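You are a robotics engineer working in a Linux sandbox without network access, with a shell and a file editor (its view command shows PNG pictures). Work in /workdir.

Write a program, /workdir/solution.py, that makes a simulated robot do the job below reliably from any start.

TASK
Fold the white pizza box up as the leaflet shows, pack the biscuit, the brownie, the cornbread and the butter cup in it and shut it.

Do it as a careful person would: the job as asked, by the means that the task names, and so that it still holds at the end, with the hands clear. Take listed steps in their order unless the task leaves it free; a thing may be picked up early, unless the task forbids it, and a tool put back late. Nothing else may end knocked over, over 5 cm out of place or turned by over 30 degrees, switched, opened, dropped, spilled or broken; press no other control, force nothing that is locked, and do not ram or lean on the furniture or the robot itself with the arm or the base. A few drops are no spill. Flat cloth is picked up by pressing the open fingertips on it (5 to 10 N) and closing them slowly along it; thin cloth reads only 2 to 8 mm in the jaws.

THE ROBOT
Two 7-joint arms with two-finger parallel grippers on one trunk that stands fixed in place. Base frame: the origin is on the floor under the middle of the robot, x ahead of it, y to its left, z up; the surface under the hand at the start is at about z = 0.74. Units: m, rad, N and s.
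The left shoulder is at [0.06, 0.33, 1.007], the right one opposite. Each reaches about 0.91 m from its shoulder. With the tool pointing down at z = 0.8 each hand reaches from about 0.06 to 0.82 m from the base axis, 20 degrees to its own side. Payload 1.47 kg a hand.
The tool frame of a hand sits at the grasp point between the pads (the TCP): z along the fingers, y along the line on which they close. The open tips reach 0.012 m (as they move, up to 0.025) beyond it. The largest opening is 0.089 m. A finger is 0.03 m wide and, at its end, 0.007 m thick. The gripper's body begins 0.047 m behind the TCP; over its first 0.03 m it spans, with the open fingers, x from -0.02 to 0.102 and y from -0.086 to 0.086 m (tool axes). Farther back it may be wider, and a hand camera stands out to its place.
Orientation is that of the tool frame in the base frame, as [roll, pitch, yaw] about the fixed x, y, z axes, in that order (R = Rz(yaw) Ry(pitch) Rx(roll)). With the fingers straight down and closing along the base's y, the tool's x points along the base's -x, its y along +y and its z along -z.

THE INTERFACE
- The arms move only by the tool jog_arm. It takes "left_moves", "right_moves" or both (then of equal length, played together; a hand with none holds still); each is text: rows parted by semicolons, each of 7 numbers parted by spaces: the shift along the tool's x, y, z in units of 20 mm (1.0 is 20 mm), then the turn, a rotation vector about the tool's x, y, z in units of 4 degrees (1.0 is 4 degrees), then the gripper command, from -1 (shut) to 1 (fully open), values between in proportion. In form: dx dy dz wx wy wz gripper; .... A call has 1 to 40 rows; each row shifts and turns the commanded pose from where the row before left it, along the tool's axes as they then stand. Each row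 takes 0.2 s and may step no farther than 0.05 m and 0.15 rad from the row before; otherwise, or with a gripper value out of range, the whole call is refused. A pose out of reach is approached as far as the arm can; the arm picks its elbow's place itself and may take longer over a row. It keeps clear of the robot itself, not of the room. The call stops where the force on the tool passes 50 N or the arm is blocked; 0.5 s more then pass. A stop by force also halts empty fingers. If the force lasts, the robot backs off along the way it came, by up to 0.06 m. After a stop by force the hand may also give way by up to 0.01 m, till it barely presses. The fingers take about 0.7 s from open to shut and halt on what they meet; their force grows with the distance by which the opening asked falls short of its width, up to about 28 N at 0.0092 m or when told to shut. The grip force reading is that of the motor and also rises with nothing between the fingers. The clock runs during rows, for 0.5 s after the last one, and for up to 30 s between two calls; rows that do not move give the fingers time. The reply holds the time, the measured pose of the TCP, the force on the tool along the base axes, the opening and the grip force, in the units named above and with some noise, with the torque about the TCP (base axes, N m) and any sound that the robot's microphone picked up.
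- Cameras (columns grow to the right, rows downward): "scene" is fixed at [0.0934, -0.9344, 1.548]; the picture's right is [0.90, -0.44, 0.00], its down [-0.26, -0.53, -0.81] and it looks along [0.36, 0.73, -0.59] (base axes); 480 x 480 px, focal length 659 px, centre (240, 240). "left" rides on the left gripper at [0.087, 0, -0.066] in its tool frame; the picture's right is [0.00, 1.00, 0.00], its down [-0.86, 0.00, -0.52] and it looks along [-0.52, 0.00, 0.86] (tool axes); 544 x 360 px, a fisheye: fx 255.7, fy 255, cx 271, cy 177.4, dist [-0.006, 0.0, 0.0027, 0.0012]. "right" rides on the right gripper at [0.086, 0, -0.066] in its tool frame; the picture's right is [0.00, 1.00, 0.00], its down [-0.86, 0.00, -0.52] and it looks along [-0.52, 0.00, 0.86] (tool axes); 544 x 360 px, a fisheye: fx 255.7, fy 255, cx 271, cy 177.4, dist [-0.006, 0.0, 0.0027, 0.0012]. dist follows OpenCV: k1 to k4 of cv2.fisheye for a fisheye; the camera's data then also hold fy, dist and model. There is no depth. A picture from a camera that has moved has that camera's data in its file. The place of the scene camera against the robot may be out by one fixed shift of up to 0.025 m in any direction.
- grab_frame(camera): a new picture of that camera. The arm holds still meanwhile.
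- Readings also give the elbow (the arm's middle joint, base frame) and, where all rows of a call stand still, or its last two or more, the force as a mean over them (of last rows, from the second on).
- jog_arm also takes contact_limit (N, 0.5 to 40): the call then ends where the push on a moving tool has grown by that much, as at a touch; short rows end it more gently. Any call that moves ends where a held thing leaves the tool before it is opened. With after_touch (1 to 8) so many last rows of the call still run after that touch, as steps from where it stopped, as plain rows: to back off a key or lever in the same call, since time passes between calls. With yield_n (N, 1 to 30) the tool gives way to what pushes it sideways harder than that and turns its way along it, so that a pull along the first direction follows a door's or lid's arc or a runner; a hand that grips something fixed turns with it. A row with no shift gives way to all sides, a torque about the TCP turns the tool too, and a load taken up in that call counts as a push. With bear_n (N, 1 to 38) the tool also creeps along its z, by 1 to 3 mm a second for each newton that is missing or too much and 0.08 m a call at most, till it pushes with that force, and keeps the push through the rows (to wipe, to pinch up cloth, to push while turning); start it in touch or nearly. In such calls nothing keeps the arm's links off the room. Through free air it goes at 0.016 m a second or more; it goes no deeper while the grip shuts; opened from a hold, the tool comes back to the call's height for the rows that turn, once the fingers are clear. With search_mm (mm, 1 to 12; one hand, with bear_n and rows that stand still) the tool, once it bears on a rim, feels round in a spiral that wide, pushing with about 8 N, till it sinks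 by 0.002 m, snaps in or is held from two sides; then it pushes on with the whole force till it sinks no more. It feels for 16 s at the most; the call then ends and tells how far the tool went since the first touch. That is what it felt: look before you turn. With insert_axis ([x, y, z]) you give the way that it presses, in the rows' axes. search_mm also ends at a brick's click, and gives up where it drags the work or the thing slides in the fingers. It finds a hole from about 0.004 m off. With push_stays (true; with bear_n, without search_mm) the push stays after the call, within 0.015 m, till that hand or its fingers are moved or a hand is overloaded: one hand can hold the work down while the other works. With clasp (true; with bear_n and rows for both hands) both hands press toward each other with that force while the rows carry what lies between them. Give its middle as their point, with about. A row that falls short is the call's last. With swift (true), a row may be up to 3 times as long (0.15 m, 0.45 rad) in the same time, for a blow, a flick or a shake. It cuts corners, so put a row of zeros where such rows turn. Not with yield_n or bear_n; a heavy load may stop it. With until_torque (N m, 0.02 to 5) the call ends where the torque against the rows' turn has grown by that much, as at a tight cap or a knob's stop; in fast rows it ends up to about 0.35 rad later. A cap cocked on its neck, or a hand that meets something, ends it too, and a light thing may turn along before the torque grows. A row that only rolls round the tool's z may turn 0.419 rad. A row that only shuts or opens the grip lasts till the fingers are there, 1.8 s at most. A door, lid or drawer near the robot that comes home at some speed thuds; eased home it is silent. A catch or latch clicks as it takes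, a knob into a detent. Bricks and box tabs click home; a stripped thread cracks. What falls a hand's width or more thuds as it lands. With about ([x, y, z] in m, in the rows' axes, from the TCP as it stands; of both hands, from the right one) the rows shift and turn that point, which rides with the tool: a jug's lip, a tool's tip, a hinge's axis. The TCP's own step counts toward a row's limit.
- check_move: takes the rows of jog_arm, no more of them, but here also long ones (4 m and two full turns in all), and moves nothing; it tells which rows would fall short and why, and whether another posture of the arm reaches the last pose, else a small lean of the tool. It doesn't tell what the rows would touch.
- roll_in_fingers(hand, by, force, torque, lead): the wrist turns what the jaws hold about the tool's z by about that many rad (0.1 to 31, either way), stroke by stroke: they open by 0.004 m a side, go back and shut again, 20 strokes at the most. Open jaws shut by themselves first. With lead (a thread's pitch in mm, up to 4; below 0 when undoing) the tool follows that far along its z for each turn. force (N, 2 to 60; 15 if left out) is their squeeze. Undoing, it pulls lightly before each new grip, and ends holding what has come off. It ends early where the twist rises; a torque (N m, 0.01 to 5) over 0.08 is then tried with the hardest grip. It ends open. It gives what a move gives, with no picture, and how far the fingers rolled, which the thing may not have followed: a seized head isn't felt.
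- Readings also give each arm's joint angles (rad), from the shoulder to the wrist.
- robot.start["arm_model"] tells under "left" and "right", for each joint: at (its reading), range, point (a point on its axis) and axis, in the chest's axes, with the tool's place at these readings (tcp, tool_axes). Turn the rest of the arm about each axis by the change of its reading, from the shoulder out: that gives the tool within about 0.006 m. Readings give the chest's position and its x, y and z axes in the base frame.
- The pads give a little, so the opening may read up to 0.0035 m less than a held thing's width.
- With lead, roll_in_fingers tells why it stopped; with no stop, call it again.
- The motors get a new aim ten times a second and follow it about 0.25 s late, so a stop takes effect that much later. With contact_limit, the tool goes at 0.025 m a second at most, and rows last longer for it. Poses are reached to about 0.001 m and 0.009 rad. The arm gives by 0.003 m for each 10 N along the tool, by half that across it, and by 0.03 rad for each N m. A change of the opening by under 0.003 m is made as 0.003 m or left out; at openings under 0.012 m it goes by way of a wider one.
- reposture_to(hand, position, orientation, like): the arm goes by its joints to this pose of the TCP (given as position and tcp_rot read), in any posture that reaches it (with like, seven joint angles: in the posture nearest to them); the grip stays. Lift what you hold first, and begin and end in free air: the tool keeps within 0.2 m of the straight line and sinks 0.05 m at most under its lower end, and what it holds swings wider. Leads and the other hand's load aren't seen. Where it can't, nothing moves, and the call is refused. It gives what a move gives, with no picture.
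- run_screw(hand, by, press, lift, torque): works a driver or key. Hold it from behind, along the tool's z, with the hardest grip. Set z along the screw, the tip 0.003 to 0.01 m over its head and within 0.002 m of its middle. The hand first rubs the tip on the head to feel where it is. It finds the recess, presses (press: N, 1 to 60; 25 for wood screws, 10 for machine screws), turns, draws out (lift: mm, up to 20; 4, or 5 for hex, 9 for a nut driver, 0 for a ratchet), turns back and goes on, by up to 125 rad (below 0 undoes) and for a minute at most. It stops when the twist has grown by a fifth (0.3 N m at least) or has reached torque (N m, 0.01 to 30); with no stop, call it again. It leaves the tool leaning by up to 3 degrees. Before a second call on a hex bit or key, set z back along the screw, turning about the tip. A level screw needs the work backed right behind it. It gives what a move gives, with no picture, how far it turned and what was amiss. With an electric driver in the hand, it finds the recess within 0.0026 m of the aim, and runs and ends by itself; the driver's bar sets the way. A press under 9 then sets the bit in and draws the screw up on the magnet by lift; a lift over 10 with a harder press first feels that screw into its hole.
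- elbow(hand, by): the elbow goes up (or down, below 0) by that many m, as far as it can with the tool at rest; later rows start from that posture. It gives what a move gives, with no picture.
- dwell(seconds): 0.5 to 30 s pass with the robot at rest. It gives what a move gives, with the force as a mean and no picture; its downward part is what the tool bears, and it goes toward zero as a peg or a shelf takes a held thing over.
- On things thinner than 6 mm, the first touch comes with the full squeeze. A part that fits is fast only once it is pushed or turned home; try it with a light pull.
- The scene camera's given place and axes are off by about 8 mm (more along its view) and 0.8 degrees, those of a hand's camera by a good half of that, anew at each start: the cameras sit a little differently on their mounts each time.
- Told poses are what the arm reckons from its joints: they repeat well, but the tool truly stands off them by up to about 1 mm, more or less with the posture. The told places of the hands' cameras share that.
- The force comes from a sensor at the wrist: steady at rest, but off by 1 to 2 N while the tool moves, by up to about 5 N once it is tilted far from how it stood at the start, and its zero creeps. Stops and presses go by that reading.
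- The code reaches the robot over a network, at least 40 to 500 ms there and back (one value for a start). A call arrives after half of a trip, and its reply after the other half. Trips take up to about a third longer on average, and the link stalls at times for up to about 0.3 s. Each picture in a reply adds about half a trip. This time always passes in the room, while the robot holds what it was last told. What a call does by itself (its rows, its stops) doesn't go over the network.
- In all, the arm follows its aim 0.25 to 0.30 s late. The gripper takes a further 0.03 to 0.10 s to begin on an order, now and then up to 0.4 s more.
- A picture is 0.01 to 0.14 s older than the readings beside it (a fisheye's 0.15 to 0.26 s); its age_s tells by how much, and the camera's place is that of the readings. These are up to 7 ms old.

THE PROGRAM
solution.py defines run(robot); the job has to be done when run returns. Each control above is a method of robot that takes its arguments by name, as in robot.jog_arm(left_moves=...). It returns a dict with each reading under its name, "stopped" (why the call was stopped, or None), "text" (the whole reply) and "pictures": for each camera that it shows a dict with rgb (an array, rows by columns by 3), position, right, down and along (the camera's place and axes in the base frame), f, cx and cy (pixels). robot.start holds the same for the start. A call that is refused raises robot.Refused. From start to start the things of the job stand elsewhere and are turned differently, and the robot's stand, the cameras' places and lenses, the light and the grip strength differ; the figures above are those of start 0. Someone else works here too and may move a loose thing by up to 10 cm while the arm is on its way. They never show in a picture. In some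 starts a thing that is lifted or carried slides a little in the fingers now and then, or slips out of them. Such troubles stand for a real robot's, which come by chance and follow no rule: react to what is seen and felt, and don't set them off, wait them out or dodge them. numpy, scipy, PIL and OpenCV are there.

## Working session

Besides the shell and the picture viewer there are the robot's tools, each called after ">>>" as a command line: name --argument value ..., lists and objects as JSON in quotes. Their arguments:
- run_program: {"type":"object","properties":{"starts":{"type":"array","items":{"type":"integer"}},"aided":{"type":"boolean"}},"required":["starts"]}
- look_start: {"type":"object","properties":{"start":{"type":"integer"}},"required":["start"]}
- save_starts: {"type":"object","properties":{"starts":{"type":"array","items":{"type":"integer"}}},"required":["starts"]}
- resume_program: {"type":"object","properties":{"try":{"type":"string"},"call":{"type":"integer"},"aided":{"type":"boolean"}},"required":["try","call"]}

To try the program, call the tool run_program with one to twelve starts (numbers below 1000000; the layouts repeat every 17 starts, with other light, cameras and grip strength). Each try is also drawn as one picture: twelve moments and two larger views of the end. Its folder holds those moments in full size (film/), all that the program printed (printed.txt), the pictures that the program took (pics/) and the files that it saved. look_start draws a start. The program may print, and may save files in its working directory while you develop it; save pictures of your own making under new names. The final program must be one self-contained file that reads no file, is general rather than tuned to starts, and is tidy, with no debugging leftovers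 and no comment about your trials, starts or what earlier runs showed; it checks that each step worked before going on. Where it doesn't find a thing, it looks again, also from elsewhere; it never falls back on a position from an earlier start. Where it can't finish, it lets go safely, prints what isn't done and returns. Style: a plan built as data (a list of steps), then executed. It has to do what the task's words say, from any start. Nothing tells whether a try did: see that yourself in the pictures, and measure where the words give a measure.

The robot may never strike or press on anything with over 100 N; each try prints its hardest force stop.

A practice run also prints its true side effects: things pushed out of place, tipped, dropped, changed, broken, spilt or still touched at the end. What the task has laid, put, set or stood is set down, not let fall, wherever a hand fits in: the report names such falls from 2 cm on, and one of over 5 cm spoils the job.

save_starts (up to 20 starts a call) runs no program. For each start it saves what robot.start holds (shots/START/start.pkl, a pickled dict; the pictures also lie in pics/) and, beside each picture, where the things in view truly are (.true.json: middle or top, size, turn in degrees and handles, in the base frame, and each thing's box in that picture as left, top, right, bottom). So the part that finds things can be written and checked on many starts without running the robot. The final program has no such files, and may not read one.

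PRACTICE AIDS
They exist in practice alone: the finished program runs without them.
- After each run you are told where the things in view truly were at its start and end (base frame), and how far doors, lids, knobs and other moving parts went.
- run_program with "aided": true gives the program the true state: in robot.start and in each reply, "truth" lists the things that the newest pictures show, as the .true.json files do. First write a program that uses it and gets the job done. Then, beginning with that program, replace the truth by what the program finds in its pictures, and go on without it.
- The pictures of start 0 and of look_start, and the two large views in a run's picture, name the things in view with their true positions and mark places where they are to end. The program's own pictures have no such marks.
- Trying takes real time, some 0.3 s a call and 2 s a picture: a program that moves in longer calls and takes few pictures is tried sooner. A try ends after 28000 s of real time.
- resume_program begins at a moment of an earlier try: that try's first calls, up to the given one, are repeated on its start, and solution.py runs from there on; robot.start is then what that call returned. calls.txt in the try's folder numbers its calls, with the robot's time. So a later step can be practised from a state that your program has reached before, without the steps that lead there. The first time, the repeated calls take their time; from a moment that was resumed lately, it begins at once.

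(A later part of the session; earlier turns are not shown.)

```bash
cd /workdir && cat src/f_lid.py src/g_run.py mk.sh lg.sh dev/devrun.py
```

```text
# --------------------------------------------------------------------------------- folding the lid

def lid_frame(back, lid):
    """A point on the lid's crease, and axes across the lid, out of its inside and along it."""
    return point(0, -HALF_DEPTH - WALL * cos(back), HALF_CARD + WALL * sin(back)), rot(X, 90 - back - lid)


def wing_pose(side, back, lid, twist=0, along=150, opening=0):
    """The jaws round a wing of the lid, the fingers lying along its crease."""
    crease, axes = lid_frame(back, lid)
    turn = axes @ rot(Z, side * twist)
    tip = crease + axes @ point(side * LID_HALF_WIDTH, 0, along) + turn @ (24 * side * X)
    return Pose(tip, turn @ down(0, 20 if side == NEAR else 0, 180), opening)


def hook_pose(angle, radius, opening):
    """The lower finger under the near wing, while lid and back wall lie in one plane at this angle."""
    turn = rot(X, 50)
    tip = point(-111, -HALF_DEPTH - radius * cos(angle), radius * sin(angle)) + turn @ Y * opening / 2
    return Pose(tip, turn @ down(0, 20, 180), opening)


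def flap_pose(back, lid, bend=0, along=12, opening=0):
    """The jaws round the lid's flap."""
    crease, axes = lid_frame(back, lid)
    turn = axes @ rot(X, -bend)
    tip = crease + axes @ point(-20, 0, LID_LENGTH) + turn @ Z * along
    return Pose(tip, turn @ down(0, 10, 180), opening)


def hold_front(rig, u=0, z=17, leans=LEANS):
    left = rig.left
    if left.pinching:
        return
    look_over(rig, left)
    lean = left.least_lean(lambda lean: [ledge_pose(u, 80, lean)], leans)
    left.travel(ledge_pose(u, 62, lean, 34), 90)
    left.ease_to(ledge_pose(u, z, lean, 34))
    left.pinch("front wall", 12)


def view_lid(rig):
    """Measure how the back wall and the lid stand."""
    rig.right.release()
    rig.right.travel(rig.right.within_reach(Pose(point(30, -200, 290), down(-20), 0)), 290)
    rig.locate(rig.right, loose=("back", "lid"))
    return rig.box.folds["back"], rig.box.folds["lid"]


def raise_lid(rig):
    """Tip the tray so that the lid leaves the table, take the near wing and lead the lid upright."""
    left, right = rig.left, rig.right
    right.release()
    right.travel(Pose(point(-40, -250, 130), down(0), 80), 130)
    hold_front(rig)
    level, pivot, tilt = left.pose, 98 * Y, rot(X, -12)
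    left.move(Pose(pivot + tilt @ (level.tip - pivot), tilt @ level.turn), swing=2.5)
    right.travel(hook_pose(9, 232, 80), 150)
    right.move(hook_pose(11, 192, 80), step=10)
    SAY("under", right)
    left.move(level, swing=2.5)
    right.move(*[hook_pose(*row) for row in
                 ((22, 195, 70), (33, 196, 45), (41, 197, 24), (42, 197, 14), (40, 197, 14))], step=12)
    rig.box.folds.update(back=35, lid=0)
    right.pinch("near wing")
    right.move(*[wing_pose(NEAR, back, 8) for back in (40, 50, 60, 70, 82, 92)], step=15, swing=4)
    rig.wait(6)
    right.check_pinch()
    right.move(*[wing_pose(NEAR, back, 2) for back in (85, 75, 66, 58)])


def fold_wing(rig, side):
    right = rig.right
    if side == NEAR and right.pinching:
        back, lid = 58, 0
    else:
        hold_front(rig)
        back, lid = view_lid(rig)
        right.travel(wing_pose(side, back, lid, 0, 190, 50), 290)
        right.ease_to(wing_pose(side, back, lid, 0, 150, 50))
        right.pinch("wing")
    right.move(*[wing_pose(side, back, lid, twist) for twist in np.linspace(0, 100, 9)])
    rig.box.folds["wing", side] = 57
    rig.wait(5)
    right.check_pinch()
    right.move(wing_pose(side, back, lid, 80), wing_pose(side, back, lid, 59))
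    right.release()


def fold_flap(rig):
    right = rig.right
    hold_front(rig)
    back, lid = view_lid(rig)
    right.travel(flap_pose(back, lid, 0, 60, 50), 290)
    right.ease_to(flap_pose(back, lid, 0, 12, 50))
    right.pinch("flap")
    right.move(*[flap_pose(back, lid, bend) for bend in np.linspace(0, 100, 9)], swing=5)
    rig.box.folds["flap"] = 57
    rig.wait(5)
    right.check_pinch()
    right.move(flap_pose(back, lid, 80), flap_pose(back, lid, 58))
    view_lid(rig)


# ----------------------------------------------------------------------------------------- packing

SLOTS = [point(u, v, 2.8) for u in (-39, 39) for v in (36, -41)]


def food_pose(spot, azimuth, lean, opening=None):
    """The fingers either side of a food that stands on this spot."""
    turn, low = down(azimuth, lean, azimuth + 180), lean / 3
    return Pose(spot + (4 + (15 - low) * sin(lean)) * Z + low * turn[:, 0], turn, opening)


def plan_carry(rig, food, spots, spot_costs):
    """The easiest way to bring the food to one of the spots: cost, arm, pick pose, put pose."""
    place, obstacles = rig.box.place, rig.obstacles(without=food, box=True)
    x, y, yaw = rig.foods[food.name]
    source = local(point(x, y, TABLE + 2.8 * is_inside(rig, food, 90)), place)

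    def cost(arm, pose, room):
        roll = wrap(heading(pose.turn[:, 0]) - arm.bearing(pose.tip)[1])
        strain = max(arm.strain(pose, place), arm.strain(pose.moved(68 * Z), place))
        points = hand_at(pose._replace(opening=food.opening + room))
        return (10 * strain + abs(roll) / 30 + 10 * max(abs(roll) - 135, 0)
                + 3 * crowding(obstacles, points, place, 11))

    fits = [(spot, azimuth, extra + 15 * abs(sin(2 * azimuth)) * (food.period > 15) + 2 * crowding(obstacles, spot + food.top @ rot(Z, -azimuth), place, 13))
            for spot, extra in zip(spots, spot_costs) for azimuth in range(-135, 180, 15)]
    fits = sorted(fits, key=lambda fit: fit[2])[:70]
    plans = []
    for arm in rig.arms:
        for lean in 0, 10, 20, 30, 38, 45:
            picks = [food_pose(source, yaw - place[2] + turn, lean) for turn in range(0, 360, food.period)]
            pick_cost, pick = min(((cost(arm, pose, 22), pose) for pose in picks), key=first)
            puts = [(food_pose(spot, azimuth, lean), extra) for spot, azimuth, extra in fits]
            put_cost, put = min(((cost(arm, pose, 9) + extra, pose) for pose, extra in puts), key=first)
            PLANLOG(arm.name, lean, pick_cost, put_cost)
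            plans.append((pick_cost + put_cost + lean ** 2 / 30, arm, pick, put))
    return min(plans, key=first)


def is_inside(rig, food, half_width):
    points = local(placed(food.top, rig.foods[food.name]), rig.box.place)
    return abs(points[:, :2] - (0, -2)).max() < half_width


def plan_packing(rig, food):
    """Straight into the tray if one hand can do that, else to a spot from which the right one can."""
    plan = plan_carry(rig, food, SLOTS, (0, 3, 12, 15))
    distance = rig.right.bearing(plan[2].tip)[0]
    if plan[0] < 70 or distance < 700:
        return plan
    spots = local(rig.free_spots, rig.box.place)
    spots = spots[abs(spots).max(1) > 130]
    relay = plan_carry(rig, food, spots, [max(rig.right.bearing(spot)[0] - 660, 0) for spot in spots])
    return relay if relay[0] < plan[0] - 50 and rig.right.bearing(relay[3].tip)[0] < distance - 50 else plan


def spot_food(rig, arm, food):
    """Look where the food is now, and tell whether that is where it was thought to be."""
    before = rig.foods[food.name]
    rig.foods[food.name] = place = find_food(arm.look(), food, before, 160)
    FOODLOG(rig, food)
    if place is None:
        park(rig.right)
        search_table(rig, [food])
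        return False
    turned = abs(wrap(place[2] - before[2], food.period))
    return np.linalg.norm(place[:2] - before[:2]) < 4 and turned < 8


def grip_gently(arm, food, pose):
    """Close in small steps till the pads just bear; the jaws need a run-up of 3 mm for each."""
    for opening in food.opening - 0.45 * np.arange(7):
        arm.move(*[pose._replace(opening=opening + 5)] * 3)
        arm.move(*[pose._replace(opening=opening)] * 4)
        if arm.reading("grasp_force") >= food.grip:
            arm.load = food, pose
            SAY(f"grip {opening:.1f} {arm.width:.1f} {arm.reading('grasp_force')}", arm)
            return
    arm.move(pose._replace(opening=food.opening + 15))
    raise Failed(f"the {food.name} is not between the fingers")


def reach_for(rig, arm, food, pose):
    """Bring the open fingers down round the food, unless it turns out to stand elsewhere."""
    opened = pose._replace(opening=food.opening + 22)
    park(rig.right if arm is rig.left else rig.left)
    arm.release()
    arm.travel(opened.moved(55 * Z), 90 if arm is rig.left else 130)
    for height in 28, 0:
        if not spot_food(rig, arm, food):
            return False
        if arm.touches(opened.moved(height * Z), 3, 2 + height / 10):
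            raise Failed(f"the fingers did not pass the {food.name}")
    return spot_food(rig, arm, food)


def carry(rig, food, make_plan):
    """Take the food from wherever it is found, set it down as planned and see where it stands."""
    for _ in range(6):
        cost, arm, pick, put = make_plan()
        SAY(f"carry {arm.name} cost {cost:.0f} {pick.tip} {put.tip} lean {np.degrees(np.arccos(-0.99999*pick.turn[2, 2])):.0f}")
        if reach_for(rig, arm, food, pick):
            break
    else:
        raise Failed(f"the {food.name} does not stay where it is seen")
    grip_gently(arm, food, pick)
    arm.set_down(put)
    arm.move(Pose(put.tip + 70 * Z))
    x, y, _ = placed(put.tip, rig.box.place)[0]
    rig.foods[food.name] = point(x, y, heading(rig.axes @ put.turn[:, 0]))
    spot_food(rig, arm, food)


def make_room(rig, work):
    """Put a food aside if it bars the box from the places at which this work can be done."""
    cost, _ = plan_shift(rig, work, rig.obstacles())
    if cost < 50:
        return
    better, goal, food = min(((*plan_shift(rig, work, rig.obstacles(without=food)), food)
                              for food in FOODS), key=first)
    if better < cost - 35:
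        card = placed(box_surface(rig.box.folds), [rig.box.place, goal]).reshape(-1, 3)
        costs = np.maximum(100 - cKDTree(card).query(rig.free_spots)[0], 0) ** 2 / 20
        carry(rig, food, lambda: plan_carry(rig, food, local(rig.free_spots, rig.box.place), costs))


def pack(rig, food):
    for _ in range(3):
        carry(rig, food, lambda: plan_packing(rig, food))
        if is_inside(rig, food, 80):
            return
    raise Failed(f"the {food.name} is not in the tray")


# ---------------------------------------------------------------------------------------- shutting

def closing_frame(slope):
    return lid_frame(min(slope, 89), max(slope - 89, 0))


def corner_pose(slope, along, lean, u=115, swivel=0, gap=0):
    """The open right hand behind the lid: one finger on its outside, the other at the far wing."""
    crease, axes = closing_frame(slope)
    turn = axes @ rot(Z, swivel) @ rot(X, slope - 90 + lean) @ down(90)
    touch = crease + axes @ point(u - 85 * cos(swivel), -HALF_CARD - gap, along)
    return Pose(touch + turn @ point(-15, 42.5, 0), turn, 85)


def near_wing_pose(slope, u, depth):
    """The shut left fingers against the near wing, so far out from the lid's inside."""
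    crease, axes = closing_frame(slope)
    turn = rot(X, -30) @ down(0, 20, 180)
    return Pose(crease + axes @ point(-u, depth, 135) - 15 * turn[:, 0], turn, 0)


def tuck_pose(slope, along, gap=0):
    """The open left hand with one finger on the lid and the other in front of its flap."""
    crease, axes = lid_frame(90, slope - 90)
    turn = axes @ rot(X, 62) @ down(0, 15, 180)
    touch = crease + axes @ point(0, -HALF_CARD - gap, along - 50 * cos(28))
    return Pose(touch + turn @ point(15, -25, 0), turn, 50)


BACKING = Pose(point(0, -111.6, 25.7), down(90, 25, -90), 70)


def lower_lid(rig):
    """Push the lid over, squeeze its wings from both sides and lead them in between the walls."""
    left, right = rig.left, rig.right
    park(left)
    view_lid(rig)
    hold_front(rig, -55, 31, [20])
    back, lid = view_lid(rig)
    slope = back + 0.7 * lid
    right.travel(corner_pose(slope, 215, 45, gap=28), 290)
    right.move(corner_pose(slope, 160, 45, gap=28))
    way = ((50, 160, 45), (65, 155, 45), (80, 145, 40), (95, 135, 35), (108, 135, 25),
           (120, 135, 20, 114, 11), (128, 135, 15, 112, 19))
    right.move(*[corner_pose(*row) for row in way if row[0] > slope], step=15, swing=5)
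    rig.box.folds.update(back=55, lid=25)
    rig.wait(3)
    SAY("over", right)
    left.release()
    left.move(Pose(point(-125, 103, 95), opening=0), near_wing_pose(128, 125, 26), near_wing_pose(128, 108, 21))
    rig.move_both([near_wing_pose(128, 79, 27)], [corner_pose(128, 135, 15, 79, 21)], 12)
    SAY("in", left, right)
    for slope in 133, 138, 143, 150:
        rig.move_both([near_wing_pose(slope, 79, 27)], [corner_pose(slope, 135, 12, 79, 21)], 4)
        SAY(f"slope {slope}", right)
        if right.force[2] > 9:
            rig.move_both([near_wing_pose(128, 125, 26)], [corner_pose(120, 135, 20, 114, 11)], 8)
            right.move(*[corner_pose(*row) for row in way[4:0:-1]], step=15, swing=5)
            raise Failed("a wing stands on a side wall")
    rig.move_both([near_wing_pose(160, 100, 26)], [corner_pose(160, 135, 12, 100, 15)], 6)
    rig.wait(3)
    right.move(corner_pose(160, 135, 12, 100, 15, 15), step=4)
    rig.box.folds.update({"back": 88, "lid": 70, **both("wing", 88)})
    right.move(right.pose.moved(point(15, -20, 45)), BACKING.moved(point(0, -27, 88)))
    left.move(left.pose.moved(point(-15, 0, 70)))
    left.travel(left.within_reach(OVERVIEW["left"]), 150)
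    rig.locate(*rig.arms, loose=["lid"])
    if rig.box.folds["lid"] < 58:
        raise Failed("the wings do not hold the lid down")


def shut_lid(rig):
    """Back the box with the right hand; the left tucks the flap in and presses the lid home."""
    left, right = rig.left, rig.right
    right.move(BACKING.moved(-27 * Y), BACKING)
    left.travel(tuck_pose(158, 220, 45), 160)
    left.move(tuck_pose(158, 220, 3))
    left.move(*[tuck_pose(160, along) for along in (205, 195, 185, 172)], step=4)
    SAY("tucked", left, right)
    left.move(*[tuck_pose(slope, 172) for slope in (164, 167, 169, 171)], step=4)
    SAY("down", left, right)
    caught = left.force[2] > 9
    left.move(tuck_pose(171, 190, 3), tuck_pose(171, 190, 25), Pose(point(0, 65, 95), down(0, 15, 180), 0))
    if caught or left.touches(Pose(point(0, 65, 53)), 10, 4):
        raise Failed("the flap stands on the front wall")
    rig.wait(5)
    SAY("pressed", left, right)
    right.move(BACKING.moved(-27 * Y), BACKING.moved(point(0, -50, 170)))
    rig.box.folds.update(back=88, lid=93, flap=87)
    left.travel(left.within_reach(OVERVIEW["left"]), 100)
    rig.locate(*rig.arms, loose=["lid"])
    if rig.box.folds["lid"] < 89:
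        raise Failed("the lid does not stay shut")


def clear_hands(rig):
    for arm in rig.arms:
        park(arm)


# ---------------------------------------------------------------------------------------- the plan

TRIES = 3
TRAY_WORK = [
    ("right", [side_lift(FAR).start]),
    ("right", [side_lift(FAR).start.moved(90 * Z)]),
    ("right", [SIDE_PINCH]),
    ("right", [ear_pose(NEAR, BACK, lean) for lean in (0, -10)]),
    ("left", [ear_pose(NEAR, FRONT, 0)]),
    ("left", [ear_pose(FAR, FRONT, lean) for lean in (0, 10, 20)]),
    ("left", SIDE_PRESS[FAR]),
    ("left", [front_lift(u).start for u in FRONT_SPOTS]),
    ("left", [roll_pose(53, 16, 0, 44, ease=8)]),
]
LID_WORK = [
    ("right", [SIDE_PINCH]),
    ("right", [hook_pose(9, 232, 80)]),
    ("right", [wing_pose(NEAR, 58, 0)]),
    ("right", [wing_pose(FAR, 33, 0, 0, 195, 50)]),
    ("left", [Pose(point(0, 93, 77), down(0, 8, 180), 36)]),
]


class Step(NamedTuple):
    title: str
    action: Callable
    arguments: tuple = ()
    steps_back: int = 0     # how many earlier steps are done again when this one fails


PLAN = [
    Step("find the blank, the leaflet and the foods", survey),
    Step("fold the near side up", fold_side, (NEAR,)),
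    Step("make room for the blank", make_room, (TRAY_WORK,)),
    Step("bring the blank within reach", shift_box, (TRAY_WORK,)),
    Step("fold the far side up", fold_side, (FAR,)),
    Step("turn the far back ear in", fold_ear, (FAR, BACK, 162)),
    Step("turn the near back ear in", fold_ear, (NEAR, BACK, 162)),
    Step("turn the far front ear in", fold_ear, (FAR, FRONT, 115)),
    Step("turn the near front ear in", fold_ear, (NEAR, FRONT, 115)),
    Step("raise the front wall", raise_front),
    Step("roll the front wall over the ears", roll_front),
    Step("seat its tabs", seat_tabs),
    Step("bring the lid within reach", shift_box, (LID_WORK,)),
    Step("raise the back wall and the lid", raise_lid),
    Step("fold the near wing in", fold_wing, (NEAR,)),
    Step("fold the far wing in", fold_wing, (FAR,)),
    Step("fold the flap in", fold_flap),
    *[Step(f"pack the {food.name}", pack, (food,)) for food in FOODS],
    Step("lower the lid with its wings inside", lower_lid),
    Step("tuck the flap in and press the lid shut", shut_lid, steps_back=1),
    Step("take the hands away", clear_hands),
]


def let_go(rig):
    """Free the working hand first and the holding one after it, and bring both into an easy posture."""
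    for arm in sorted(rig.arms, key=lambda arm: bool(arm.pressing or arm.pinching)):
        for action in Arm.release, Arm.draw_back, park, lambda arm: arm.unwind(arm.parked):
            try:
                action(arm)
            except Failed as trouble:
                print(f"While the {arm.name} hand let go: {trouble}.")


def execute(rig, plan):
    """Do the steps in turn and try again those that fail. Returns the steps that are not done."""
    failures, index = [0] * len(plan), 0
    while index < len(plan):
        step = plan[index]
        try:
            step.action(rig, *step.arguments)
            index += 1
        except Failed as trouble:
            print(f"Could not {step.title}: {trouble}.")
            let_go(rig)
            failures[index] += 1
            if failures[index] == TRIES:
                break
            index -= step.steps_back
    return plan[index:]


def run(robot):
    undone = execute(Rig(robot), PLAN)
    if undone:
        print("Not done: " + "; ".join(step.title for step in undone) + ".")
    else:
        print("The box is folded, packed and shut.")
# usage: sh mk.sh [LAST] [run:step ...]
cd /workdir; cat src/*.py dev/devrun.py > tmp/all.py; cat src/a_head.py src/b_box.py src/c_see.py src/c2_things.py src/d_arm.py src/e_tray.py src/f_lid.py $(ls src/g_*.py 2>/dev/null) dev/devrun.py > solution.py; echo "LAST=${1:-99}" >> solution.py; [ $# -gt 0 ] && shift
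python3 - "$@" <<'P'
import sys,pickle,zlib,base64
S=[]
for a in sys.argv[1:]:
    r,i=a.split(':'); st=pickle.load(open(f'runs/{r}/states.pkl','rb'))[int(i)]; S.append((int(i),st)); print(r,'call',st['call'])
if S: open('solution.py','a').write('RESUME=%r\n'%base64.b64encode(zlib.compress(pickle.dumps(S))))
P
# usage: sh lg.sh run from-step [to-step]
cd /workdir; for d in runs/$1; do echo == $d; sed -n "/^#${2:-[0-9]*} /,/^#${3:-99} /p" $d/log.txt | grep -Ev "^push|^walk|^peak|!! LT[0-9]*\$" | sed -E 's/^(#[0-9]+) .* call/\1 call/' | cut -c1-260; done
import pickle, traceback
np.set_printoptions(precision=1, suppress=True, linewidth=200)
DBG=[]; _L=open('log.txt','w'); _T={}; _seen={}; _rec=[]; _rig=[]
def P(*a): print(*a,file=_L,flush=True)
NM={('side',-1):('right side','ns'),('side',1):('left side','fs'),('ear',-1,1):('right front ear','nfe'),('ear',1,1):('left front ear','ffe'),('ear',-1,-1):('right back ear','nbe'),('ear',1,-1):('left back ear','fbe'),'front':('front wall','fw'),'ledge':('wall top','wt'),'inner':('inner wall','iw'),'back':('back wall','bw'),'lid':('lid','lid'),('wing',-1):('right lid wing','nw'),('wing',1):('left lid wing','fwg'),'flap':('lid flap','fl')}
class Spy:
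    def __init__(s,r): s.r=r; s.start=dict(r.start); s.Refused=r.Refused; s.n=0; s.note(r.start)
    def note(s,o):
        if o.get('truth'):
            if o.get('time',0)-_T.get('t',-9)>1.5: _T.clear()
            _T.update({t['name'].replace('white pizza box ',''):t for t in o['truth']}); _T['t']=o.get('time',0)
    def __getattr__(s,k):
        def f(**kw):
            o=getattr(s.r,k)(**kw); s.n+=1; s.note(o)
            if k!='grab_frame':
                ex=[l[:170] for l in o['text'].split('\n') if l and not l.startswith(('left_','right_','chest','time','left joints','right joints','stops so far')) and 'by as much as was asked' not in l]
                ex=[re.sub(r'stopped in row (\d+) .*left the tool.*',r'LT\1',l) for l in ex]
                if ex and k!='dwell': P('   !!',*ex)
            return o
        return f
def truth_place():
    t=_T.get('white pizza box')
    if t: return np.array([t['centre'][0]*1000,t['centre'][1]*1000,wrap(t['yaw']-180)])
def err(rig):
    t=truth_place()
    return '' if t is None else 'e%s'%np.r_[local(point(*t[:2],TABLE),rig.box.place)[:2],t[2]-rig.box.place[2]]
def SAY(tag,*arms):
    rig=_rig[0]; ch={v:_T[k]['now'] for k,v in NM.values() if k in _T and abs(_T[k]['now']-_seen.get(v,0))>1.5}; _seen.update(ch)
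    P(re.sub(r'\[ +','[',re.sub(' +',' ',' '.join([tag,*['%s%s F%s'%(a.name[0].upper(),a.tip,a.force) for a in arms],err(rig),*['%s=%.0f'%x for x in ch.items()]]))))
def LOG(rig,views,place,folds,score,count):
    _rec.append(dict(hands=[v.hands for v in views],pics=[v.picture for v in views],mounts=[v.mount.copy() for v in views],place=place,folds=folds,truth=dict(_T),got=rig.box.place,step=_rig[1]))
    off=['%s~%.0f'%(NM[k][1],a) for k,a in rig.box.folds.items() if NM[k][0] in _T and abs(a-_T[NM[k][0]]['now'])>(1.5 if k in('lid','back') else 9)]
    SAY(' loc %.2f %d '%(score,count)+' '.join(off))
def FOODLOG(rig,food):
    t=_T.get(food.name); p=rig.foods[food.name]
    P('  food',None if p is None else p if t is None else np.r_[p[:2]-np.array(t['centre'][:2])*1000,wrap(p[2]-t['yaw'],food.period)],'%.1f'%DBG[0][0] if DBG else '',t and (local(np.array(t['centre'])*1000,rig.box.place),t['tilt']))
def PLANLOG(*a): pass
def state(rig):
    return dict(place=rig.box.place,folds=dict(rig.box.folds),rig={k:getattr(rig,k) for k in('first_place','fixtures','free_spots','clicks')},foods=dict(rig.foods),
        arms=[dict(mount=a.mount.copy(),opening=a.opening,pinching=a.pinching,pressing=a.pressing and tuple(a.pressing[0])) for a in rig.arms],model=rig.readings['arm_model'])
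def run(robot):
    spy=Spy(robot); st=None; i0=0; states={}
    if 'left_position' not in spy.start: spy.start.update(robot.dwell(seconds=.5))
    if spy.start['time']>1:
        import base64,zlib
        S=pickle.loads(zlib.decompress(base64.b64decode(RESUME))); i0,st=min(S,key=lambda x:abs(x[1]['time']-spy.start['time'])); spy.start['arm_model']=st['model']; spy.n=st['call']
    rig=Rig(spy); _rig[:]=[rig,0]
    if st:
        rig.box.place,rig.box.folds,rig.foods=st['place'],st['folds'],st['foods']; vars(rig).update(st['rig'])
        for a,d in zip(rig.arms,st['arms']):
            vars(a).update(d)
            if a.pressing: a.pressing=min([*SIDE_PRESS.values(),FLOOR_PRESS],key=lambda p:np.abs(p[0].tip-d['pressing'][0]).sum())
    def wrapped(i,step):
        def f(rig,*a):
            _rig[1]=i; states.setdefault(i,dict(state(rig),time=rig.readings['time'],call=spy.n))
            P('#%d %s call %d t=%.0f'%(i,step.title,spy.n,rig.readings['time']))
            try: step.action(rig,*a)
            except Failed as e:
                P('FAIL',str(e)[:300],[(f.name,f.lineno) for f in traceback.extract_tb(e.__traceback__)][1:]); SAY('at',*rig.arms); P([np.degrees(a.reading('joint angles')).round() for a in rig.arms])
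                for c in('scene','left','right'): spy.grab_frame(camera=c)
                raise
        return step._replace(action=f)
    try:
        execute(rig,[wrapped(*x) for x in enumerate(PLAN)][i0:LAST])
        SAY('END')
    except Exception as e:
        P('EXC',repr(e)[:300],[(f.name,f.lineno) for f in traceback.extract_tb(e.__traceback__)][1:]); SAY('at',*rig.arms); P([np.degrees(a.reading('joint angles')).round() for a in rig.arms])
    if type(robot).__name__!='Fake':
        for c in('scene','left','right'): spy.grab_frame(camera=c)
        SAY('last'); pickle.dump(_rec,open('rec.pkl','wb')); pickle.dump(states,open('states.pkl','wb'))
```

```bash
cd /workdir && cat src/c_see.py src/c2_things.py; cat tmp/ed.py; ls runs | tail -12; nproc
```

```text
# ------------------------------------------------------------------------------------------ seeing

MOUNT_SPREAD = np.array([4, 4, 7, 0.45, 0.45, 0.45, 1])


class View:
    """One picture of a hand's camera.

    mount tells how the camera truly sits: its shift, its turn and by how many pixels bright things
    bleed over their edges.
    """

    def __init__(self, picture, mount, hands):
        self.picture, self.mount, self.hands = picture, mount, hands
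        axes = np.column_stack([picture[name] for name in ("right", "down", "along")])
        self.axes = Rotation.from_matrix(axes).as_matrix()
        self.eye = 1000 * np.array(picture["position"])
        rgb = cv2.GaussianBlur(np.asarray(picture["rgb"], np.float32), (0, 0), 0.7)
        self.light = np.log(rgb[..., :2].mean(2) + 12)
        tints = -np.diff(np.log(rgb + 8))
        self.tints = tints - np.percentile(tints[(rgb.min(2) > 40) & (rgb.max(2) < 250)], 15, axis=0)

    def project(self, points):
        lens = self.picture
        points = (points - self.eye) @ self.axes - self.mount[:3]
        turn = Rotation.from_rotvec(np.radians(self.mount[3:6])).as_matrix()
        x, y, z = np.moveaxis(points @ turn, -1, 0)
        radius = np.hypot(x, y) + 1e-9
        angle = np.arctan2(radius, z)
        scale = angle * np.polyval([*lens["dist"][::-1], 1], angle ** 2) / radius
        return np.stack([lens["cx"] + lens["f"] * x * scale, lens["cy"] + lens["fy"] * y * scale], -1)

    def light_at(self, pixels, order=0):
        return map_coordinates(self.light, [pixels[..., 1], pixels[..., 0]], order=order, cval=np.nan)

    def shows(self, points):
        """Which of these points lie in the picture and behind neither hand."""
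        pixels = self.project(points)
        radius = np.linalg.norm(pixels - [self.picture["cx"], self.picture["cy"]], axis=1)
        hidden = np.any([behind_hand(points, self.eye, *hand) for hand in self.hands], 0)
        return np.isfinite(self.light_at(pixels)) & (radius < 0.49 * self.light.shape[1]) & ~hidden

    def tint_at(self, pixels):
        """How much redder and yellower than the grey table these pixels are."""
        rows, columns = np.clip(np.round(pixels[:, ::-1]), 0, np.subtract(self.light.shape, 1)).T
        return self.tints[rows.astype(int), columns.astype(int)]

    def contrast(self, inside, outside):
        """From -1 to 1, how clearly each inside point is brighter than its outside one."""
        step = self.light_at(self.project(inside)) - self.light_at(self.project(outside))
        return np.nan_to_num(np.tanh(step / 0.15))

    def find_steps(self, points, along, off, reach):
        """The steps from bright to dark near these edge points: if found, where, and their normals."""
        pixels = self.project(points)
        normals = unit(self.project(points + along) - pixels)[:, ::-1] * [1, -1]
        normals *= np.sign(((self.project(points + off) - pixels) * normals).sum(1, keepdims=True))
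        offsets = np.arange(-reach - 0.75, reach + 0.76, 0.25)
        light = np.exp(self.light_at(pixels[:, None] + normals[:, None] * offsets[:, None], 1))
        steps = np.nan_to_num((light[:, :-6] - light[:, 6:]) / light.mean(1, keepdims=True))
        offsets, top = offsets[3:-3], steps.max(1)
        peak = offsets[steps.argmax(1)]
        weights = np.maximum(steps - 0.6 * top[:, None], 1e-9) * (abs(offsets - peak[:, None]) < 2)
        middle = weights @ offsets / weights.sum(1)
        return (top > 0.05) & (abs(peak) < reach), pixels + normals * middle[:, None], normals


def search(edges, places):
    """The place at which the edges (view, bright points, dark points) show best, and their sum."""
    scores = np.concatenate([
        sum(view.contrast(placed(bright, some), placed(dark, some)).sum(1) for view, bright, dark in edges)
        for some in np.array_split(places, len(places) // 4000 + 1)])
    return places[scores.argmax()], scores.max()


class Box:
    """What is known of the box: its place on the table and the angle of each crease."""

    def __init__(self, place, folds):
        self.place, self.folds = place, dict(folds)

    def edges_in(self, view):
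        """The rim points at which the view should step from bright to dark, and the way to dark.

        Faces that look up are brighter than what surrounds them, and cut edges are dark stripes.
        """
        points, along, outward, normal = box_rims(self.folds)
        eye = local(view.eye, self.place)
        across = unit(np.cross(eye - points, along))
        scale = view.picture["f"] / np.linalg.norm(eye - points, axis=1)
        bent = RIM_IS_OUTSIDE & [self.folds.get(name, 0) > 60 for name in RIM_CREASES]
        bright = (normal[:, 2] > 0.7) & (dot(normal, unit(eye - points)) > 0.3) & (RIM_IS_CUT | bent)
        stripe = (RIM_IS_CUT & (points[:, 2] > 5) & (dot(outward, eye - points) > 0)
                  & (2 * HALF_CARD * abs(dot(normal, across)) * scale > 1.2))
        toward_dark = np.where(bright[:, None], outward, -normal)
        probes = points + 0.5 * normal + np.where(bright[:, None], -3, 1) * outward
        chosen = np.flatnonzero((bright | stripe) & ~behind_card(probes, eye, self.folds)
                                & view.shows(placed(points, self.place)))
        return chosen, (across * np.sign(dot(across, toward_dark))[:, None])[chosen]

    def search_flat(self, views, middle, reach):
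        """Search widely for the outline of the panels that still lie on the table."""
        points, _, outward, normal = box_rims(self.folds)
        lying = (normal[:, 2] > 0.99) & (points[:, 2] < 8)
        lying &= ~behind_card(points + 12 * outward - 5 * Z, 1e4 * Z, self.folds)
        points, outward = points[lying][::3], outward[lying][::3]
        for step, gap in ((12, 12, 3), 11), ((4, 4, 1), 5):
            edges = [(view, points - gap * outward, points + gap * outward) for view in views]
            middle, reach = search(edges, grid(middle, reach, step))[0], (20, 20, 5)
        self.place = middle

    def search(self, views, reach, gap):
        """Search round the present place for all edges, and tell how well they show."""
        points = box_rims(self.folds)[0]
        edges = [(view, points[chosen] - gap * off, points[chosen] + gap * off)
                 for view in views for chosen, off in [self.edges_in(view)]]
        places = grid(self.place, (reach, reach, reach / 3), (gap, gap, gap / 2))
        self.place, score = search(edges, places)
        return score

    def search_fold(self, views, name, angles):
        def score(angle):
            self.folds[name] = angle
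            return self.search(views, 0, 2)

        self.folds[name] = max(angles, key=score)

    def fit(self, views, mounts=(), play=4):
        """Fit the place, within its play, the folds and these camera mounts to the edges in the views.

        Returns the share of the edge points that agree with the pictures.
        """
        creases = list(self.folds)
        guess = np.concatenate([self.place, list(self.folds.values()), *mounts])
        spread = np.concatenate([[play, play, play / 2], [0.3 if abs(self.folds[name] - 90) < 8.5 else 3 for name in creases], *[MOUNT_SPREAD for _ in mounts]])

        def misses(change, matches):
            values = guess + change * spread
            self.place = values[:3]
            self.folds.update(zip(creases, values[3:]))
            for mount, part in zip(mounts, values[3 + len(creases):].reshape(-1, 7)):
                mount[:] = part
            points = placed(box_rims(self.folds)[0], self.place)
            return np.concatenate([np.tile(change / 20, 100), *[
                dot(view.project(points[chosen]) - pixels, normals) + view.mount[6]
                for view, chosen, pixels, normals in matches]])

        change = np.zeros(len(guess))
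        for reach in 7, 4, 2:
            points, along = box_rims(self.folds)[:2]
            matches, expected, turn = [], 0, rot(Z, self.place[2]).T
            for view in views:
                chosen, off = self.edges_in(view)
                found, pixels, normals = view.find_steps(
                    placed(points[chosen], self.place), along[chosen] @ turn, off @ turn, reach)
                matches.append((view, chosen[found], pixels[found], normals[found]))
                expected += len(chosen)
            change = least_squares(misses, change, args=(matches,), loss="cauchy",
                                   f_scale=reach / 4, ftol=1e-4).x
            left = misses(change, matches)[100 * len(change):]
        return (abs(left) < 1.2).sum() / max(expected, 130 * len(views))


class Food(NamedTuple):
    name: str
    top: np.ndarray     # the outline of its top face; the jaws close along its y
    period: int         # it may be gripped again after a turn by this much
    tint: tuple         # how much redder and yellower than the table its middle is
    edge_tint: tuple    # the weights of these two that make its edge stand out
    opening: float      # the opening at which the pads begin to bear on it
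    grip: float         # the force that is enough to carry it


def oblong(length, width, z):
    return lattice((-length / 2, -width / 2, z), (length / 2, width / 2, z), 10)


BISCUIT = Food("biscuit", circle(26, 20), 15, (0.42, 0.83), (0, 1), 53.2, 1.0)
BROWNIE = Food("brownie", oblong(57, 41, 22), 180, (0.32, 0.16), (3.6, -2.2), 39.0, 1.0)
CORNBREAD = Food("cornbread", oblong(51, 51, 24), 90, (0.40, 0.85), (0, 1), 50.4, 1.5)
BUTTER_CUP = Food("butter cup", circle(24, 21), 15, (0.07, 0.15), (0, 1), 47.0, 0.8)
FOODS = BISCUIT, BROWNIE, CORNBREAD, BUTTER_CUP
LEAFLET = lattice((0, -210, 0), (0, 210, 265), 15) @ np.array([X, Y, (0.73, 0, 1)])


def ground_point(view, pixel, height):
    """Roughly where the ray through this pixel comes down to this height over the table."""
    offset = (pixel - [view.picture["cx"], view.picture["cy"]]) / view.picture["f"]
    angle = np.linalg.norm(offset)
    ray = view.axes @ [*offset * np.sinc(angle / np.pi), np.cos(angle)]
    return view.eye + ray * (TABLE + height - view.eye[2]) / min(ray[2], -0.01)


def fit_food(view, food, contour, guess):
    """The place at which the food would show this contour, and by how many mm the two differ."""
    directions = circle(1, 0)[:, :2].T
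    extents = (contour @ directions).max(0)
    scale = np.linalg.norm(guess - view.eye) / view.picture["f"]

    def misses(values):
        place, side_seen, blur = values[:3], values[3], values[4]
        shape = np.vstack([food.top, food.top * [1, 1, 1 - side_seen]])
        return ((view.project(placed(shape, place)) @ directions).max(0) + blur - extents) * scale

    bounds = [-np.inf] * 3 + [0, -1.2], [np.inf] * 3 + [0.1 if food is BUTTER_CUP else 1, 0.8]
    best = min((least_squares(misses, [*guess[:2], yaw, 0.05, 0], bounds=bounds, ftol=1e-3,
                              x_scale=[1, 1, 3, 0.1, 1])
                for yaw in range(0, food.period, 45)), key=lambda fit: fit.cost)
    return np.sqrt(np.mean(best.fun ** 2)), best.x[:3]


def find_food(view, food, around, radius):
    """The food's place, if the view shows it within the radius round a point."""
    found = []
    for level in 0.22, 0.35, 0.48, 0.62:
        mask = (view.tints @ food.edge_tint > level).astype(np.uint8)
        for contour in cv2.findContours(mask, cv2.RETR_LIST, cv2.CHAIN_APPROX_NONE)[0]:
            if not 30 < len(contour) < 900 or cv2.contourArea(contour, oriented=True) > 0:
                continue
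            contour = contour[:, 0]
            middle = (contour.min(0) + contour.max(0)) / 2
            guess = ground_point(view, middle, 18)
            inner, outer = (view.tint_at(middle + k * (contour - middle)) for k in (0.5, 1.4))
            if (np.linalg.norm(guess[:2] - around[:2]) < radius
                    and (abs(np.median(inner, 0) - food.tint) < (0.2, 0.33)).all()
                    and np.percentile(outer[:, 1], 30) < 0.19):
                found.append(fit_food(view, food, contour, guess))
    miss, place = min(found, key=first, default=(np.inf, None))
    DBG[:] = sorted(found, key=first)
    return place if miss < 1.6 else None


def find_leaflet(views, box_place):
    """The place of the middle of the leaflet's foot, if these views show it beyond the box."""
    foot, sides = LEAFLET[:, 2] == 0, (abs(LEAFLET[:, 1]) == 210) & (LEAFLET[:, 2] < 170)
    points, off = LEAFLET[foot ^ sides], np.where(foot[:, None], -X, np.sign(LEAFLET) * Y)[foot ^ sides]
    place, reach = (box_place[0] + 300, box_place[1], 0), (160, 260, 28)
    for step, gap in ((12, 14, 3.5), 12), ((3, 4, 1), 6):
        edges = [(view, points - gap * off, points + gap * off) for view in views]
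        (place, score), reach = search(edges, grid(place, reach, step)), (15, 20, 4)
    DBG[:] = [score / len(points)]
    return place if score > 0.6 * len(points) else None


def find_clutter(view, box_place):
    """Points over whatever coloured things stand beyond the lid's end of the blank."""
    points = placed(lattice((-300, -560, 12), (250, -340, 12), 12), (*box_place[:2], 0))
    pixels = view.project(points)
    points = points[np.isfinite(view.light_at(pixels)) & (view.tint_at(pixels)[:, 1] > 0.5)]
    return np.vstack([points + height * Z for height in (-10, 10, 30, 45)])


def sub(f,a,b):
    f='/workdir/'+f; s=open(f).read(); assert s.count(a)==1,(f,a,s.count(a)); open(f,'w').write(s.replace(a,b))
def between(f,a,b,new):
    f='/workdir/'+f; s=open(f).read(); i=s.index(a); j=s.index(b,i+1); open(f,'w').write(s[:i]+new+s[j:])
A,B,C,C2,D,E,F,G,DEV='src/a_head.py src/b_box.py src/c_see.py src/c2_things.py src/d_arm.py src/e_tray.py src/f_lid.py src/g_run.py dev/devrun.py'.split()
053_start11
053_start6
053_start7
054_start0
054_start11
054_start2
054_start7
055_start19
055_start21
055_start22
055_start25
055_start37
2
```

```bash
cd /workdir && cat runs/055_start19/log.txt | cut -c1-220 | head -120; cat dev/fake2.py
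```

```text
#0 find the blank, the leaflet and the foods call 0 t=0
 loc 0.92 0 e[0.1 -0.2 -0.5]
#1 fold the near side up call 27 t=71
 loc 0.97 1 e[0.5 -0.4 -0.4]
 loc 0.96 1 e[0.5 -0.3 -0.4]
push L[-156.1 31.6 0.2] F[-6.9 -1.4 1.7] e[0.5 -0.3 -0.4]
push L[-155.8 32.2 0.3] F[-7.1 -1.9 -0.4] e[0.5 -0.3 -0.4]
push L[-155.5 32.3 0.4] F[-6.7 -1.7 -0.5] e[0.5 -0.3 -0.4]
walk L[-153.2 33.6 3.7] F[-9.1 0.6 -1.8] e[1.4 0.1 -0.4] ns=7
walk L[-153.8 31. 3.2] F[-8.8 -0. -1.6] e[2.3 0.5 -0.4]
walk L[-150.1 31.1 4.6] F[-9.7 -0.6 -3.3] e[2.3 0.5 -0.4] ns=16
walk L[-144.5 32.1 13.4] F[-9.8 0.8 -1.4] e[2.3 0.5 -0.4] ns=28
walk L[-135.1 31.5 26.4] F[-6.9 1. 0.3] e[2.3 0.5 -0.4] ns=48
peak L[-75. 29.1 26.3] F[-2.7 -1.3 4.5] e[2.3 0.5 -1.4] ns=136 nfe=-3 nbe=-3
   !! LT3
 loc 0.83 1 e[0.1 -0.3 -0.2] ns=80 nfe=-1 nbe=-1
changed [100. 100.] e[0.1 -0.3 -0.2]
#2 make room for the blank call 53 t=130
shift [-82.1 30. -22.6] [28. 0. 0. 0. 0. 1. 116. 0. 27. 27.] e[0.1 -0.3 -0.2]
shift [-82.1 30. -22.6] [28. 0. 0. 0. 0. 1. 116. 0. 27. 27.] e[0.1 -0.3 -0.2]
shift [-82.1 30. 25.4] e[0.1 -0.3 -0.2]
shift [-52.1 50. -10.6] [14. 0. 0. 0. 0. 8. 101. 0. 0. 20.] e[0.1 -0.3 -0.2]
shift [-82.1 30. -22.6] [28. 0. 0. 0. 0. 1. 116. 0. 27. 27.] e[0.1 -0.3 -0.2]
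carry right cost 47 [-196.3 127.3 9.1] [18.6 295.1 9.1] lean 20 e[0.1 -0.3 -0.2]
  food [-0.4 -0.1 -0. ] 0.5 (array([-193.2,  121.3,   11. ]), 0)
  food [-0.4 -0.1 -0.4] 0.5 (array([-193.2,  121.3,   11. ]), 0)
  food [-0.2  0.2 -0.2] 0.5 (array([-193.2,  121.3,   11. ]), 0)
grip 39.0 40.0 1.5 R[-196.2 128. 8.7] F[0.7 0.3 0.3] e[-1.8 -1. -0.2]
 loc 0.71 1 e[-1.8 -1. -0.2]
  food [0.8 0.5 0.3] 0.8 (array([ 14.1, 288.8,  11. ]), 0)
#3 bring the blank within reach call 71 t=201
shift [-82.1 30. 25.4] e[-1.8 -1. -0.2]
 loc 0.86 1 e[0.3 -0.6 -0.2]
pinch 2.9 R[-91.5 -34.7 14.5] F[-0.4 -0.1 2.6] e[0.3 -0.6 -0.2] ns=90
pinch 2.9 R[-90.3 -34.3 14.1] F[1.3 -0.2 1.5] e[2. -0.3 -0.5]
 loc 0.93 1 e[-0.2 0. 0.4] ns=80
#4 fold the far side up call 84 t=245
 loc 0.87 1 e[0. 0.3 0.5]
 loc 0.82 1 e[-0.1 -0.6 0.5]
push R[155.9 -21.5 0.1] F[6.4 -0.3 3.8] e[-0.1 -0.6 0.5]
push R[155.9 -21.5 0.1] F[6.6 -0.6 5.8] e[-0.1 -0.6 0.5]
push R[155.7 -21.5 -0. ] F[9.9 -0.2 4.3] e[-0.1 -0.6 -0.5]
walk R[155.3 -21.3 2.8] F[5. -0.2 3. ] e[-0.1 -0.6 -0.5] fs=5
walk R[155.8 -18.8 2.9] F[8.3 -0.1 1.3] e[-0.1 -0.6 -0.5] fs=1
walk R[153. -19.7 4.2] F[11. 0.4 -1.3] e[-2. 0.4 -0.5] fs=7
walk R[149.5 -21.3 11.2] F[13.6 -0.6 -2.8] e[-3.1 -0.5 -0.5] fs=15
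walk R[142.3 -21.4 27.3] F[11.5 -1.2 0.7] e[-3.1 -0.5 -0.5] fs=34
peak R[74.7 -20.4 23.7] F[0.3 -0.2 -0.5] e[-3.1 -0.5 -0.5] fs=12
 loc 0.48 3 fs~77 e[0.1 -0.3 -0. ]
changed [0.6 2.4] e[0.1 -0.3 -0. ]
FAIL the crease is still flat [('fold_side', 1062), ('check_fold', 879)]
at L[-30.3 21.2 3.5] F[-2.5 1.5 31. ] R[6.2 -200. 174.1] F[0.4 0.1 -0.3] e[0.1 -0.3 -0. ]
[array([ 16.,  56.,  36.,  91., -16.,  18.,  58.]), array([ -6.,  22., -17.,  95.,  24.,  79.,  37.])]
#4 fold the far side up call 119 t=335
 loc 0.84 1 fs~0 e[0.5 0.1 0.1]
 loc 0.83 1 fs~0 e[-0.1 -0.3 0.1]
push R[155.3 -21.7 0.2] F[5.3 -0.5 2.6] e[-0.1 -0.3 0.1]
push R[155.2 -21.7 0.2] F[5.7 -0.6 4.4] e[-0.1 -0.3 0.1]
push R[154.9 -21.8 0.2] F[9.7 -0.2 2.6] e[-0.1 -0.3 0.1]
walk R[153.5 -22.5 3.1] F[5.6 -1.5 2.5] e[-0.1 -0.3 0.1] fs=19
walk R[153.4 -19.4 3.1] F[5.7 -1.4 1.4] e[-0.1 -0.3 0.1]
walk R[148.8 -18.9 3.9] F[6.2 0.4 -0.9] e[-0.1 -0.3 0.1] fs=26
walk R[144.4 -19.8 10.4] F[6. 0. -2.3] e[-0.1 -0.3 0.1] fs=34
walk R[136.1 -19.9 23.3] F[4.6 -0.2 -3. ] e[-0.1 -0.3 0.1] fs=50
peak R[77. -20.1 28.7] F[4. -0.9 4.4] e[-0.1 -0.3 0.1] fs=136 ffe=-4 fbe=-4
   !! LT3
 loc 0.83 1 e[0.7 0.1 0.1] fs=80 ffe=-1
changed [100. 99.4] e[0.7 0.1 0.1]
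#5 turn the far back ear in call 145 t=395
ear 0 R[65.2 -62.1 10.9] F[0.1 -0.6 0.3] e[0.7 0.1 0.1] fs=74 fbe=155
changed [82.4 90.2] e[0.7 0.1 0.1] fbe=89
#6 turn the near back ear in call 153 t=416
ear 0 R[-63.5 -62.1 9.4] F[0.9 -0.1 -0.2] e[0.7 0.1 0.1] ns=77 nbe=160
changed [68.6 92.2] e[0.7 0.1 0.1] nbe=92
#7 turn the far front ear in call 161 t=436
 loc 0.88 1 e[0.1 -0.2 0.1]
 loc 0.89 1 e[0.1 -0.5 0.1]
ear 22 L[50.2 91.3 9.6] F[-0.1 0. -0.3] e[-0.9 -0.4 0.1] fs=83 ffe=113
changed [88.7 88.7] e[-0.9 -0.4 0.1] fs=80 ffe=64
#8 turn the near front ear in call 176 t=476
ear 0 L[-50.2 91.9 10.3] F[0.5 -0. 0.1] e[-0.9 -0.4 0.1] ns=83 nfe=115
changed [64.2 86.8] e[-0.9 -0.4 0.1] ns=79 nfe=64
#9 raise the front wall call 184 t=495
push L[-47.8 216.3 0.2] F[0.4 6.2 1.5] e[-0.9 -0.4 0.1]
push L[-48.1 216.1 0.3] F[1.2 7.7 0.3] e[-0.9 -0.4 0.1]
push L[-48.5 215.8 0.4] F[1.5 7.8 0.3] e[-2. -1.4 0.1]
walk L[-48.3 214.6 3.4] F[0.5 7.8 -0.6] e[-2. -1.4 0.1] fw=2
walk L[-50.9 214.6 3.6] F[-0.5 9.1 0.4] e[-2. -1.4 0.1]
walk L[-50.1 199.6 30.2] F[0.2 6.6 1.3] e[-2. -2.4 0.1] fw=12 wt=13 iw=12
walk L[-51.6 186. 54.8] F[-0.5 2. -0.4] e[-2. -2.4 0.1] ns=77 fs=78 fw=30 wt=11 iw=10
walk L[-51.6 140.7 88.7] F[0.5 1.5 -0.1] e[-2. -2.4 0.1] ns=71 fs=71 nfe=79 ffe=79 fw=63 wt=9 iw=8
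up L[-50.8 106.4 82.3] F[0.6 1. 0.5] e[-2. -2.4 0.1] nfe=89 ffe=89 fw=88 wt=6 iw=6
 loc 0.62 1 e[-0.7 0.3 0.3] nfe=71 ffe=71 fw=48 wt=1 iw=1
changed [99.4 94.6] e[-0.7 0.3 0.3]
#10 roll the front wall over the ears call 203 t=545
 loc 0.69 1 e[-0.2 0.1 0.1]
pinch 2.9 R[-90.7 -35.1 15.2] F[1.3 -0.4 2.5] e[1.8 0. 0.1] ns=90 nfe=86 fw=44
level ease 2 L[10.9 64. 52.5] F[1.4 1.7 6. ] e[1.7 -2. -0.9] fs=88 nfe=90 ffe=108 fw=91 wt=80 iw=10
b L[9. 77.4 26.1] F[0.1 -0.1 4.7] e[0.8 -1. 0.1] fs=90 ffe=90 fw=88 wt=97 iw=20
down L[10.4 75.2 9.1] F[0.4 0.5 2.9] e[0.8 0. 0.1] iw=30
pinch 9.1 L[10.3 94.3 4.4] F[0.4 0.9 2.3] e[0.8 1. 0.1] fs=88 fw=90 wt=72 iw=108
#11 seat its tabs call 226 t=605
   !! heard: click, click
seat L[8.9 92.1 51.6] F[2.3 -2.4 15.7] e[0.8 0. 0.1] wt=82 iw=97
#12 bring the lid within reach call 230 t=614
shift [1.8 34.3 -8.3] e[0.8 1. 0.1]
pinch 2.9 R[-91.4 -35.1 14.4] F[0.1 0. -0.4] e[-0.1 0.8 0.5]
 loc 0.85 1 e[-0.4 -0.4 0.2]
#13 raise the back wall and the lid call 234 t=622
 loc 0.82 1 e[-0.3 -0.3 0.2]
pinch 9.6 L[-0.3 93.5 17.1] F[0.6 -0.4 2.1] e[-0.3 -0.3 0.2]
under R[-111.3 -258.9 67.1] F[-0.1 -0.6 0. ] e[-0.6 1.7 0.2]
pinch 3.2 R[-111.1 -243.4 131.7] F[-0.2 -2. 0.1] e[0.7 -0.2 0.2] lid=8
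pinch 3.2 R[-111.4 -68.6 196.3] F[-0.9 -1.8 -0.9] e[0.7 -0.2 0.2]
#14 fold the near wing in call 253 t=674
pinch 3.2 R[-83.1 -181. 181.3] F[0. -0.2 -1.7] e[-0.3 -0.3 0.2] lid=2 nw=100
#15 fold the far wing in call 258 t=690
 loc 0.61 1 e[-0.4 -0.3 0.2] bw=36
pinch 3.2 R[111.8 -259.1 115.9] F[0.5 -1.3 0.3] e[-0.4 -0.3 0.2] lid=-1
pinch 3.2 R[83.1 -245.6 135.2] F[0.7 -1.8 0.2] e[-0.4 -0.3 0.2] fwg=99 fl=-4
"""kinematic stand-in for the whole program"""
import sys; sys.argv,args=sys.argv[:1],sys.argv[1:]
src=open('/workdir/dev/fake.py').read().split("if __name__")[0].replace("('send','go','fly','still')","('call','play','move','travel','touches','ease_to','stay','f','run','execute','<lambda>','unwind')").replace('"posture" not in tag','1')
exec(src)
from scipy.spatial import cKDTree
code=open('/workdir/solution.py').read()
import re
code=re.sub(r'raise Failed\((?!f"\{control|\'gave)','Failed(',code).replace('if arm.reading("grasp_force") >= food.grip','if 1').replace('missing / 2.2','0')
tot={}
for n in eval(args[0]):
    S={}; exec(compile(code,'sol','exec'),S); f=Fake(n); b=LAY[n]['white pizza box']; tr=np.array([b['centre'][0]*1000,b['centre'][1]*1000,S['wrap'](b['yaw']-180)])
    def sw(s,*a): s.place=tr; return 1
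    S['Box'].search_flat=sw; S['Box'].fit=lambda *a,**k:1; S['Rig'].locate=lambda *a,**k:None; S['Arm'].lost_load=lambda s:False
    V=[S['View'](f.start['pictures'][h],np.zeros(7),[]) for h in('left','right')]; fl=S['find_leaflet']; fc=S['find_clutter']
    S['find_leaflet']=lambda v,p:fl(V,p); S['find_clutter']=lambda v,p:fc(V[1],p)
    S['find_food']=lambda v,fd,around,r:around if r<200 else np.array([*np.array(LAY[n][fd.name]['centre'][:2])*1000,LAY[n][fd.name]['yaw']])
    ps=S['plan_shift']
    def cached(rig,work,ob):
        k='cache_%d_%d_%d_%d.pkl'%(n,len(work),ob.data.sum(),rig.box.place.sum())
        if not os.path.exists(k): pickle.dump(ps(rig,work,ob),open(k,'wb'))
        return pickle.load(open(k,'rb'))
    S['plan_shift']=cached
    if len(args)>1: S['PLANLOG']=lambda a,l,p,q:p+q<400 and l>15 and print(a[0],l,'%.0f+%.0f'%(p,q),end='\n' if (a,l)==('right',45) else '; ')
    S['check_fold']=lambda *a:0; S['FOODLOG']=lambda *a:0; S['run'](f); log=open('log.txt').read().split('\n')
    print(n,*[re.sub(r' e\[.*','',l)[6:] for l in log if l.startswith('shift ')],'|',*['%s%s/%s'%(l.split()[1][0],l.split()[3],l.split('lean ')[1].split()[0]) for l in log if l.startswith('carry')],*[l for l in log if l.startswith('EXC')],flush=True)
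    for k,r in f.rep.items(): tot.setdefault(k.split('>')[0],[]).append((n,*r))
print('time %.0f'%f.t)
for k,v in tot.items():
    v=np.array(v); i=[v[:,1].argmin(),v[:,2].argmax(),v[:,3].argmax(),v[:,4].argmax()]; bad=[v[i[0],1]<8,v[i[1],2]>1,v[i[2],3]>634,v[i[3],4]>140]
    if any(bad): print(k,{w for (a,m),w in WHO.items() if a.split(">")[0]==k and m==v[i[0],0]} if bad[0] else '',*['%s %.0f(#%d)'%(t,v[j,c+1],v[j,0]) for c,(t,j,x) in enumerate(zip(('clear','ikerr','wrist','q7'),i,bad)) if x])
```

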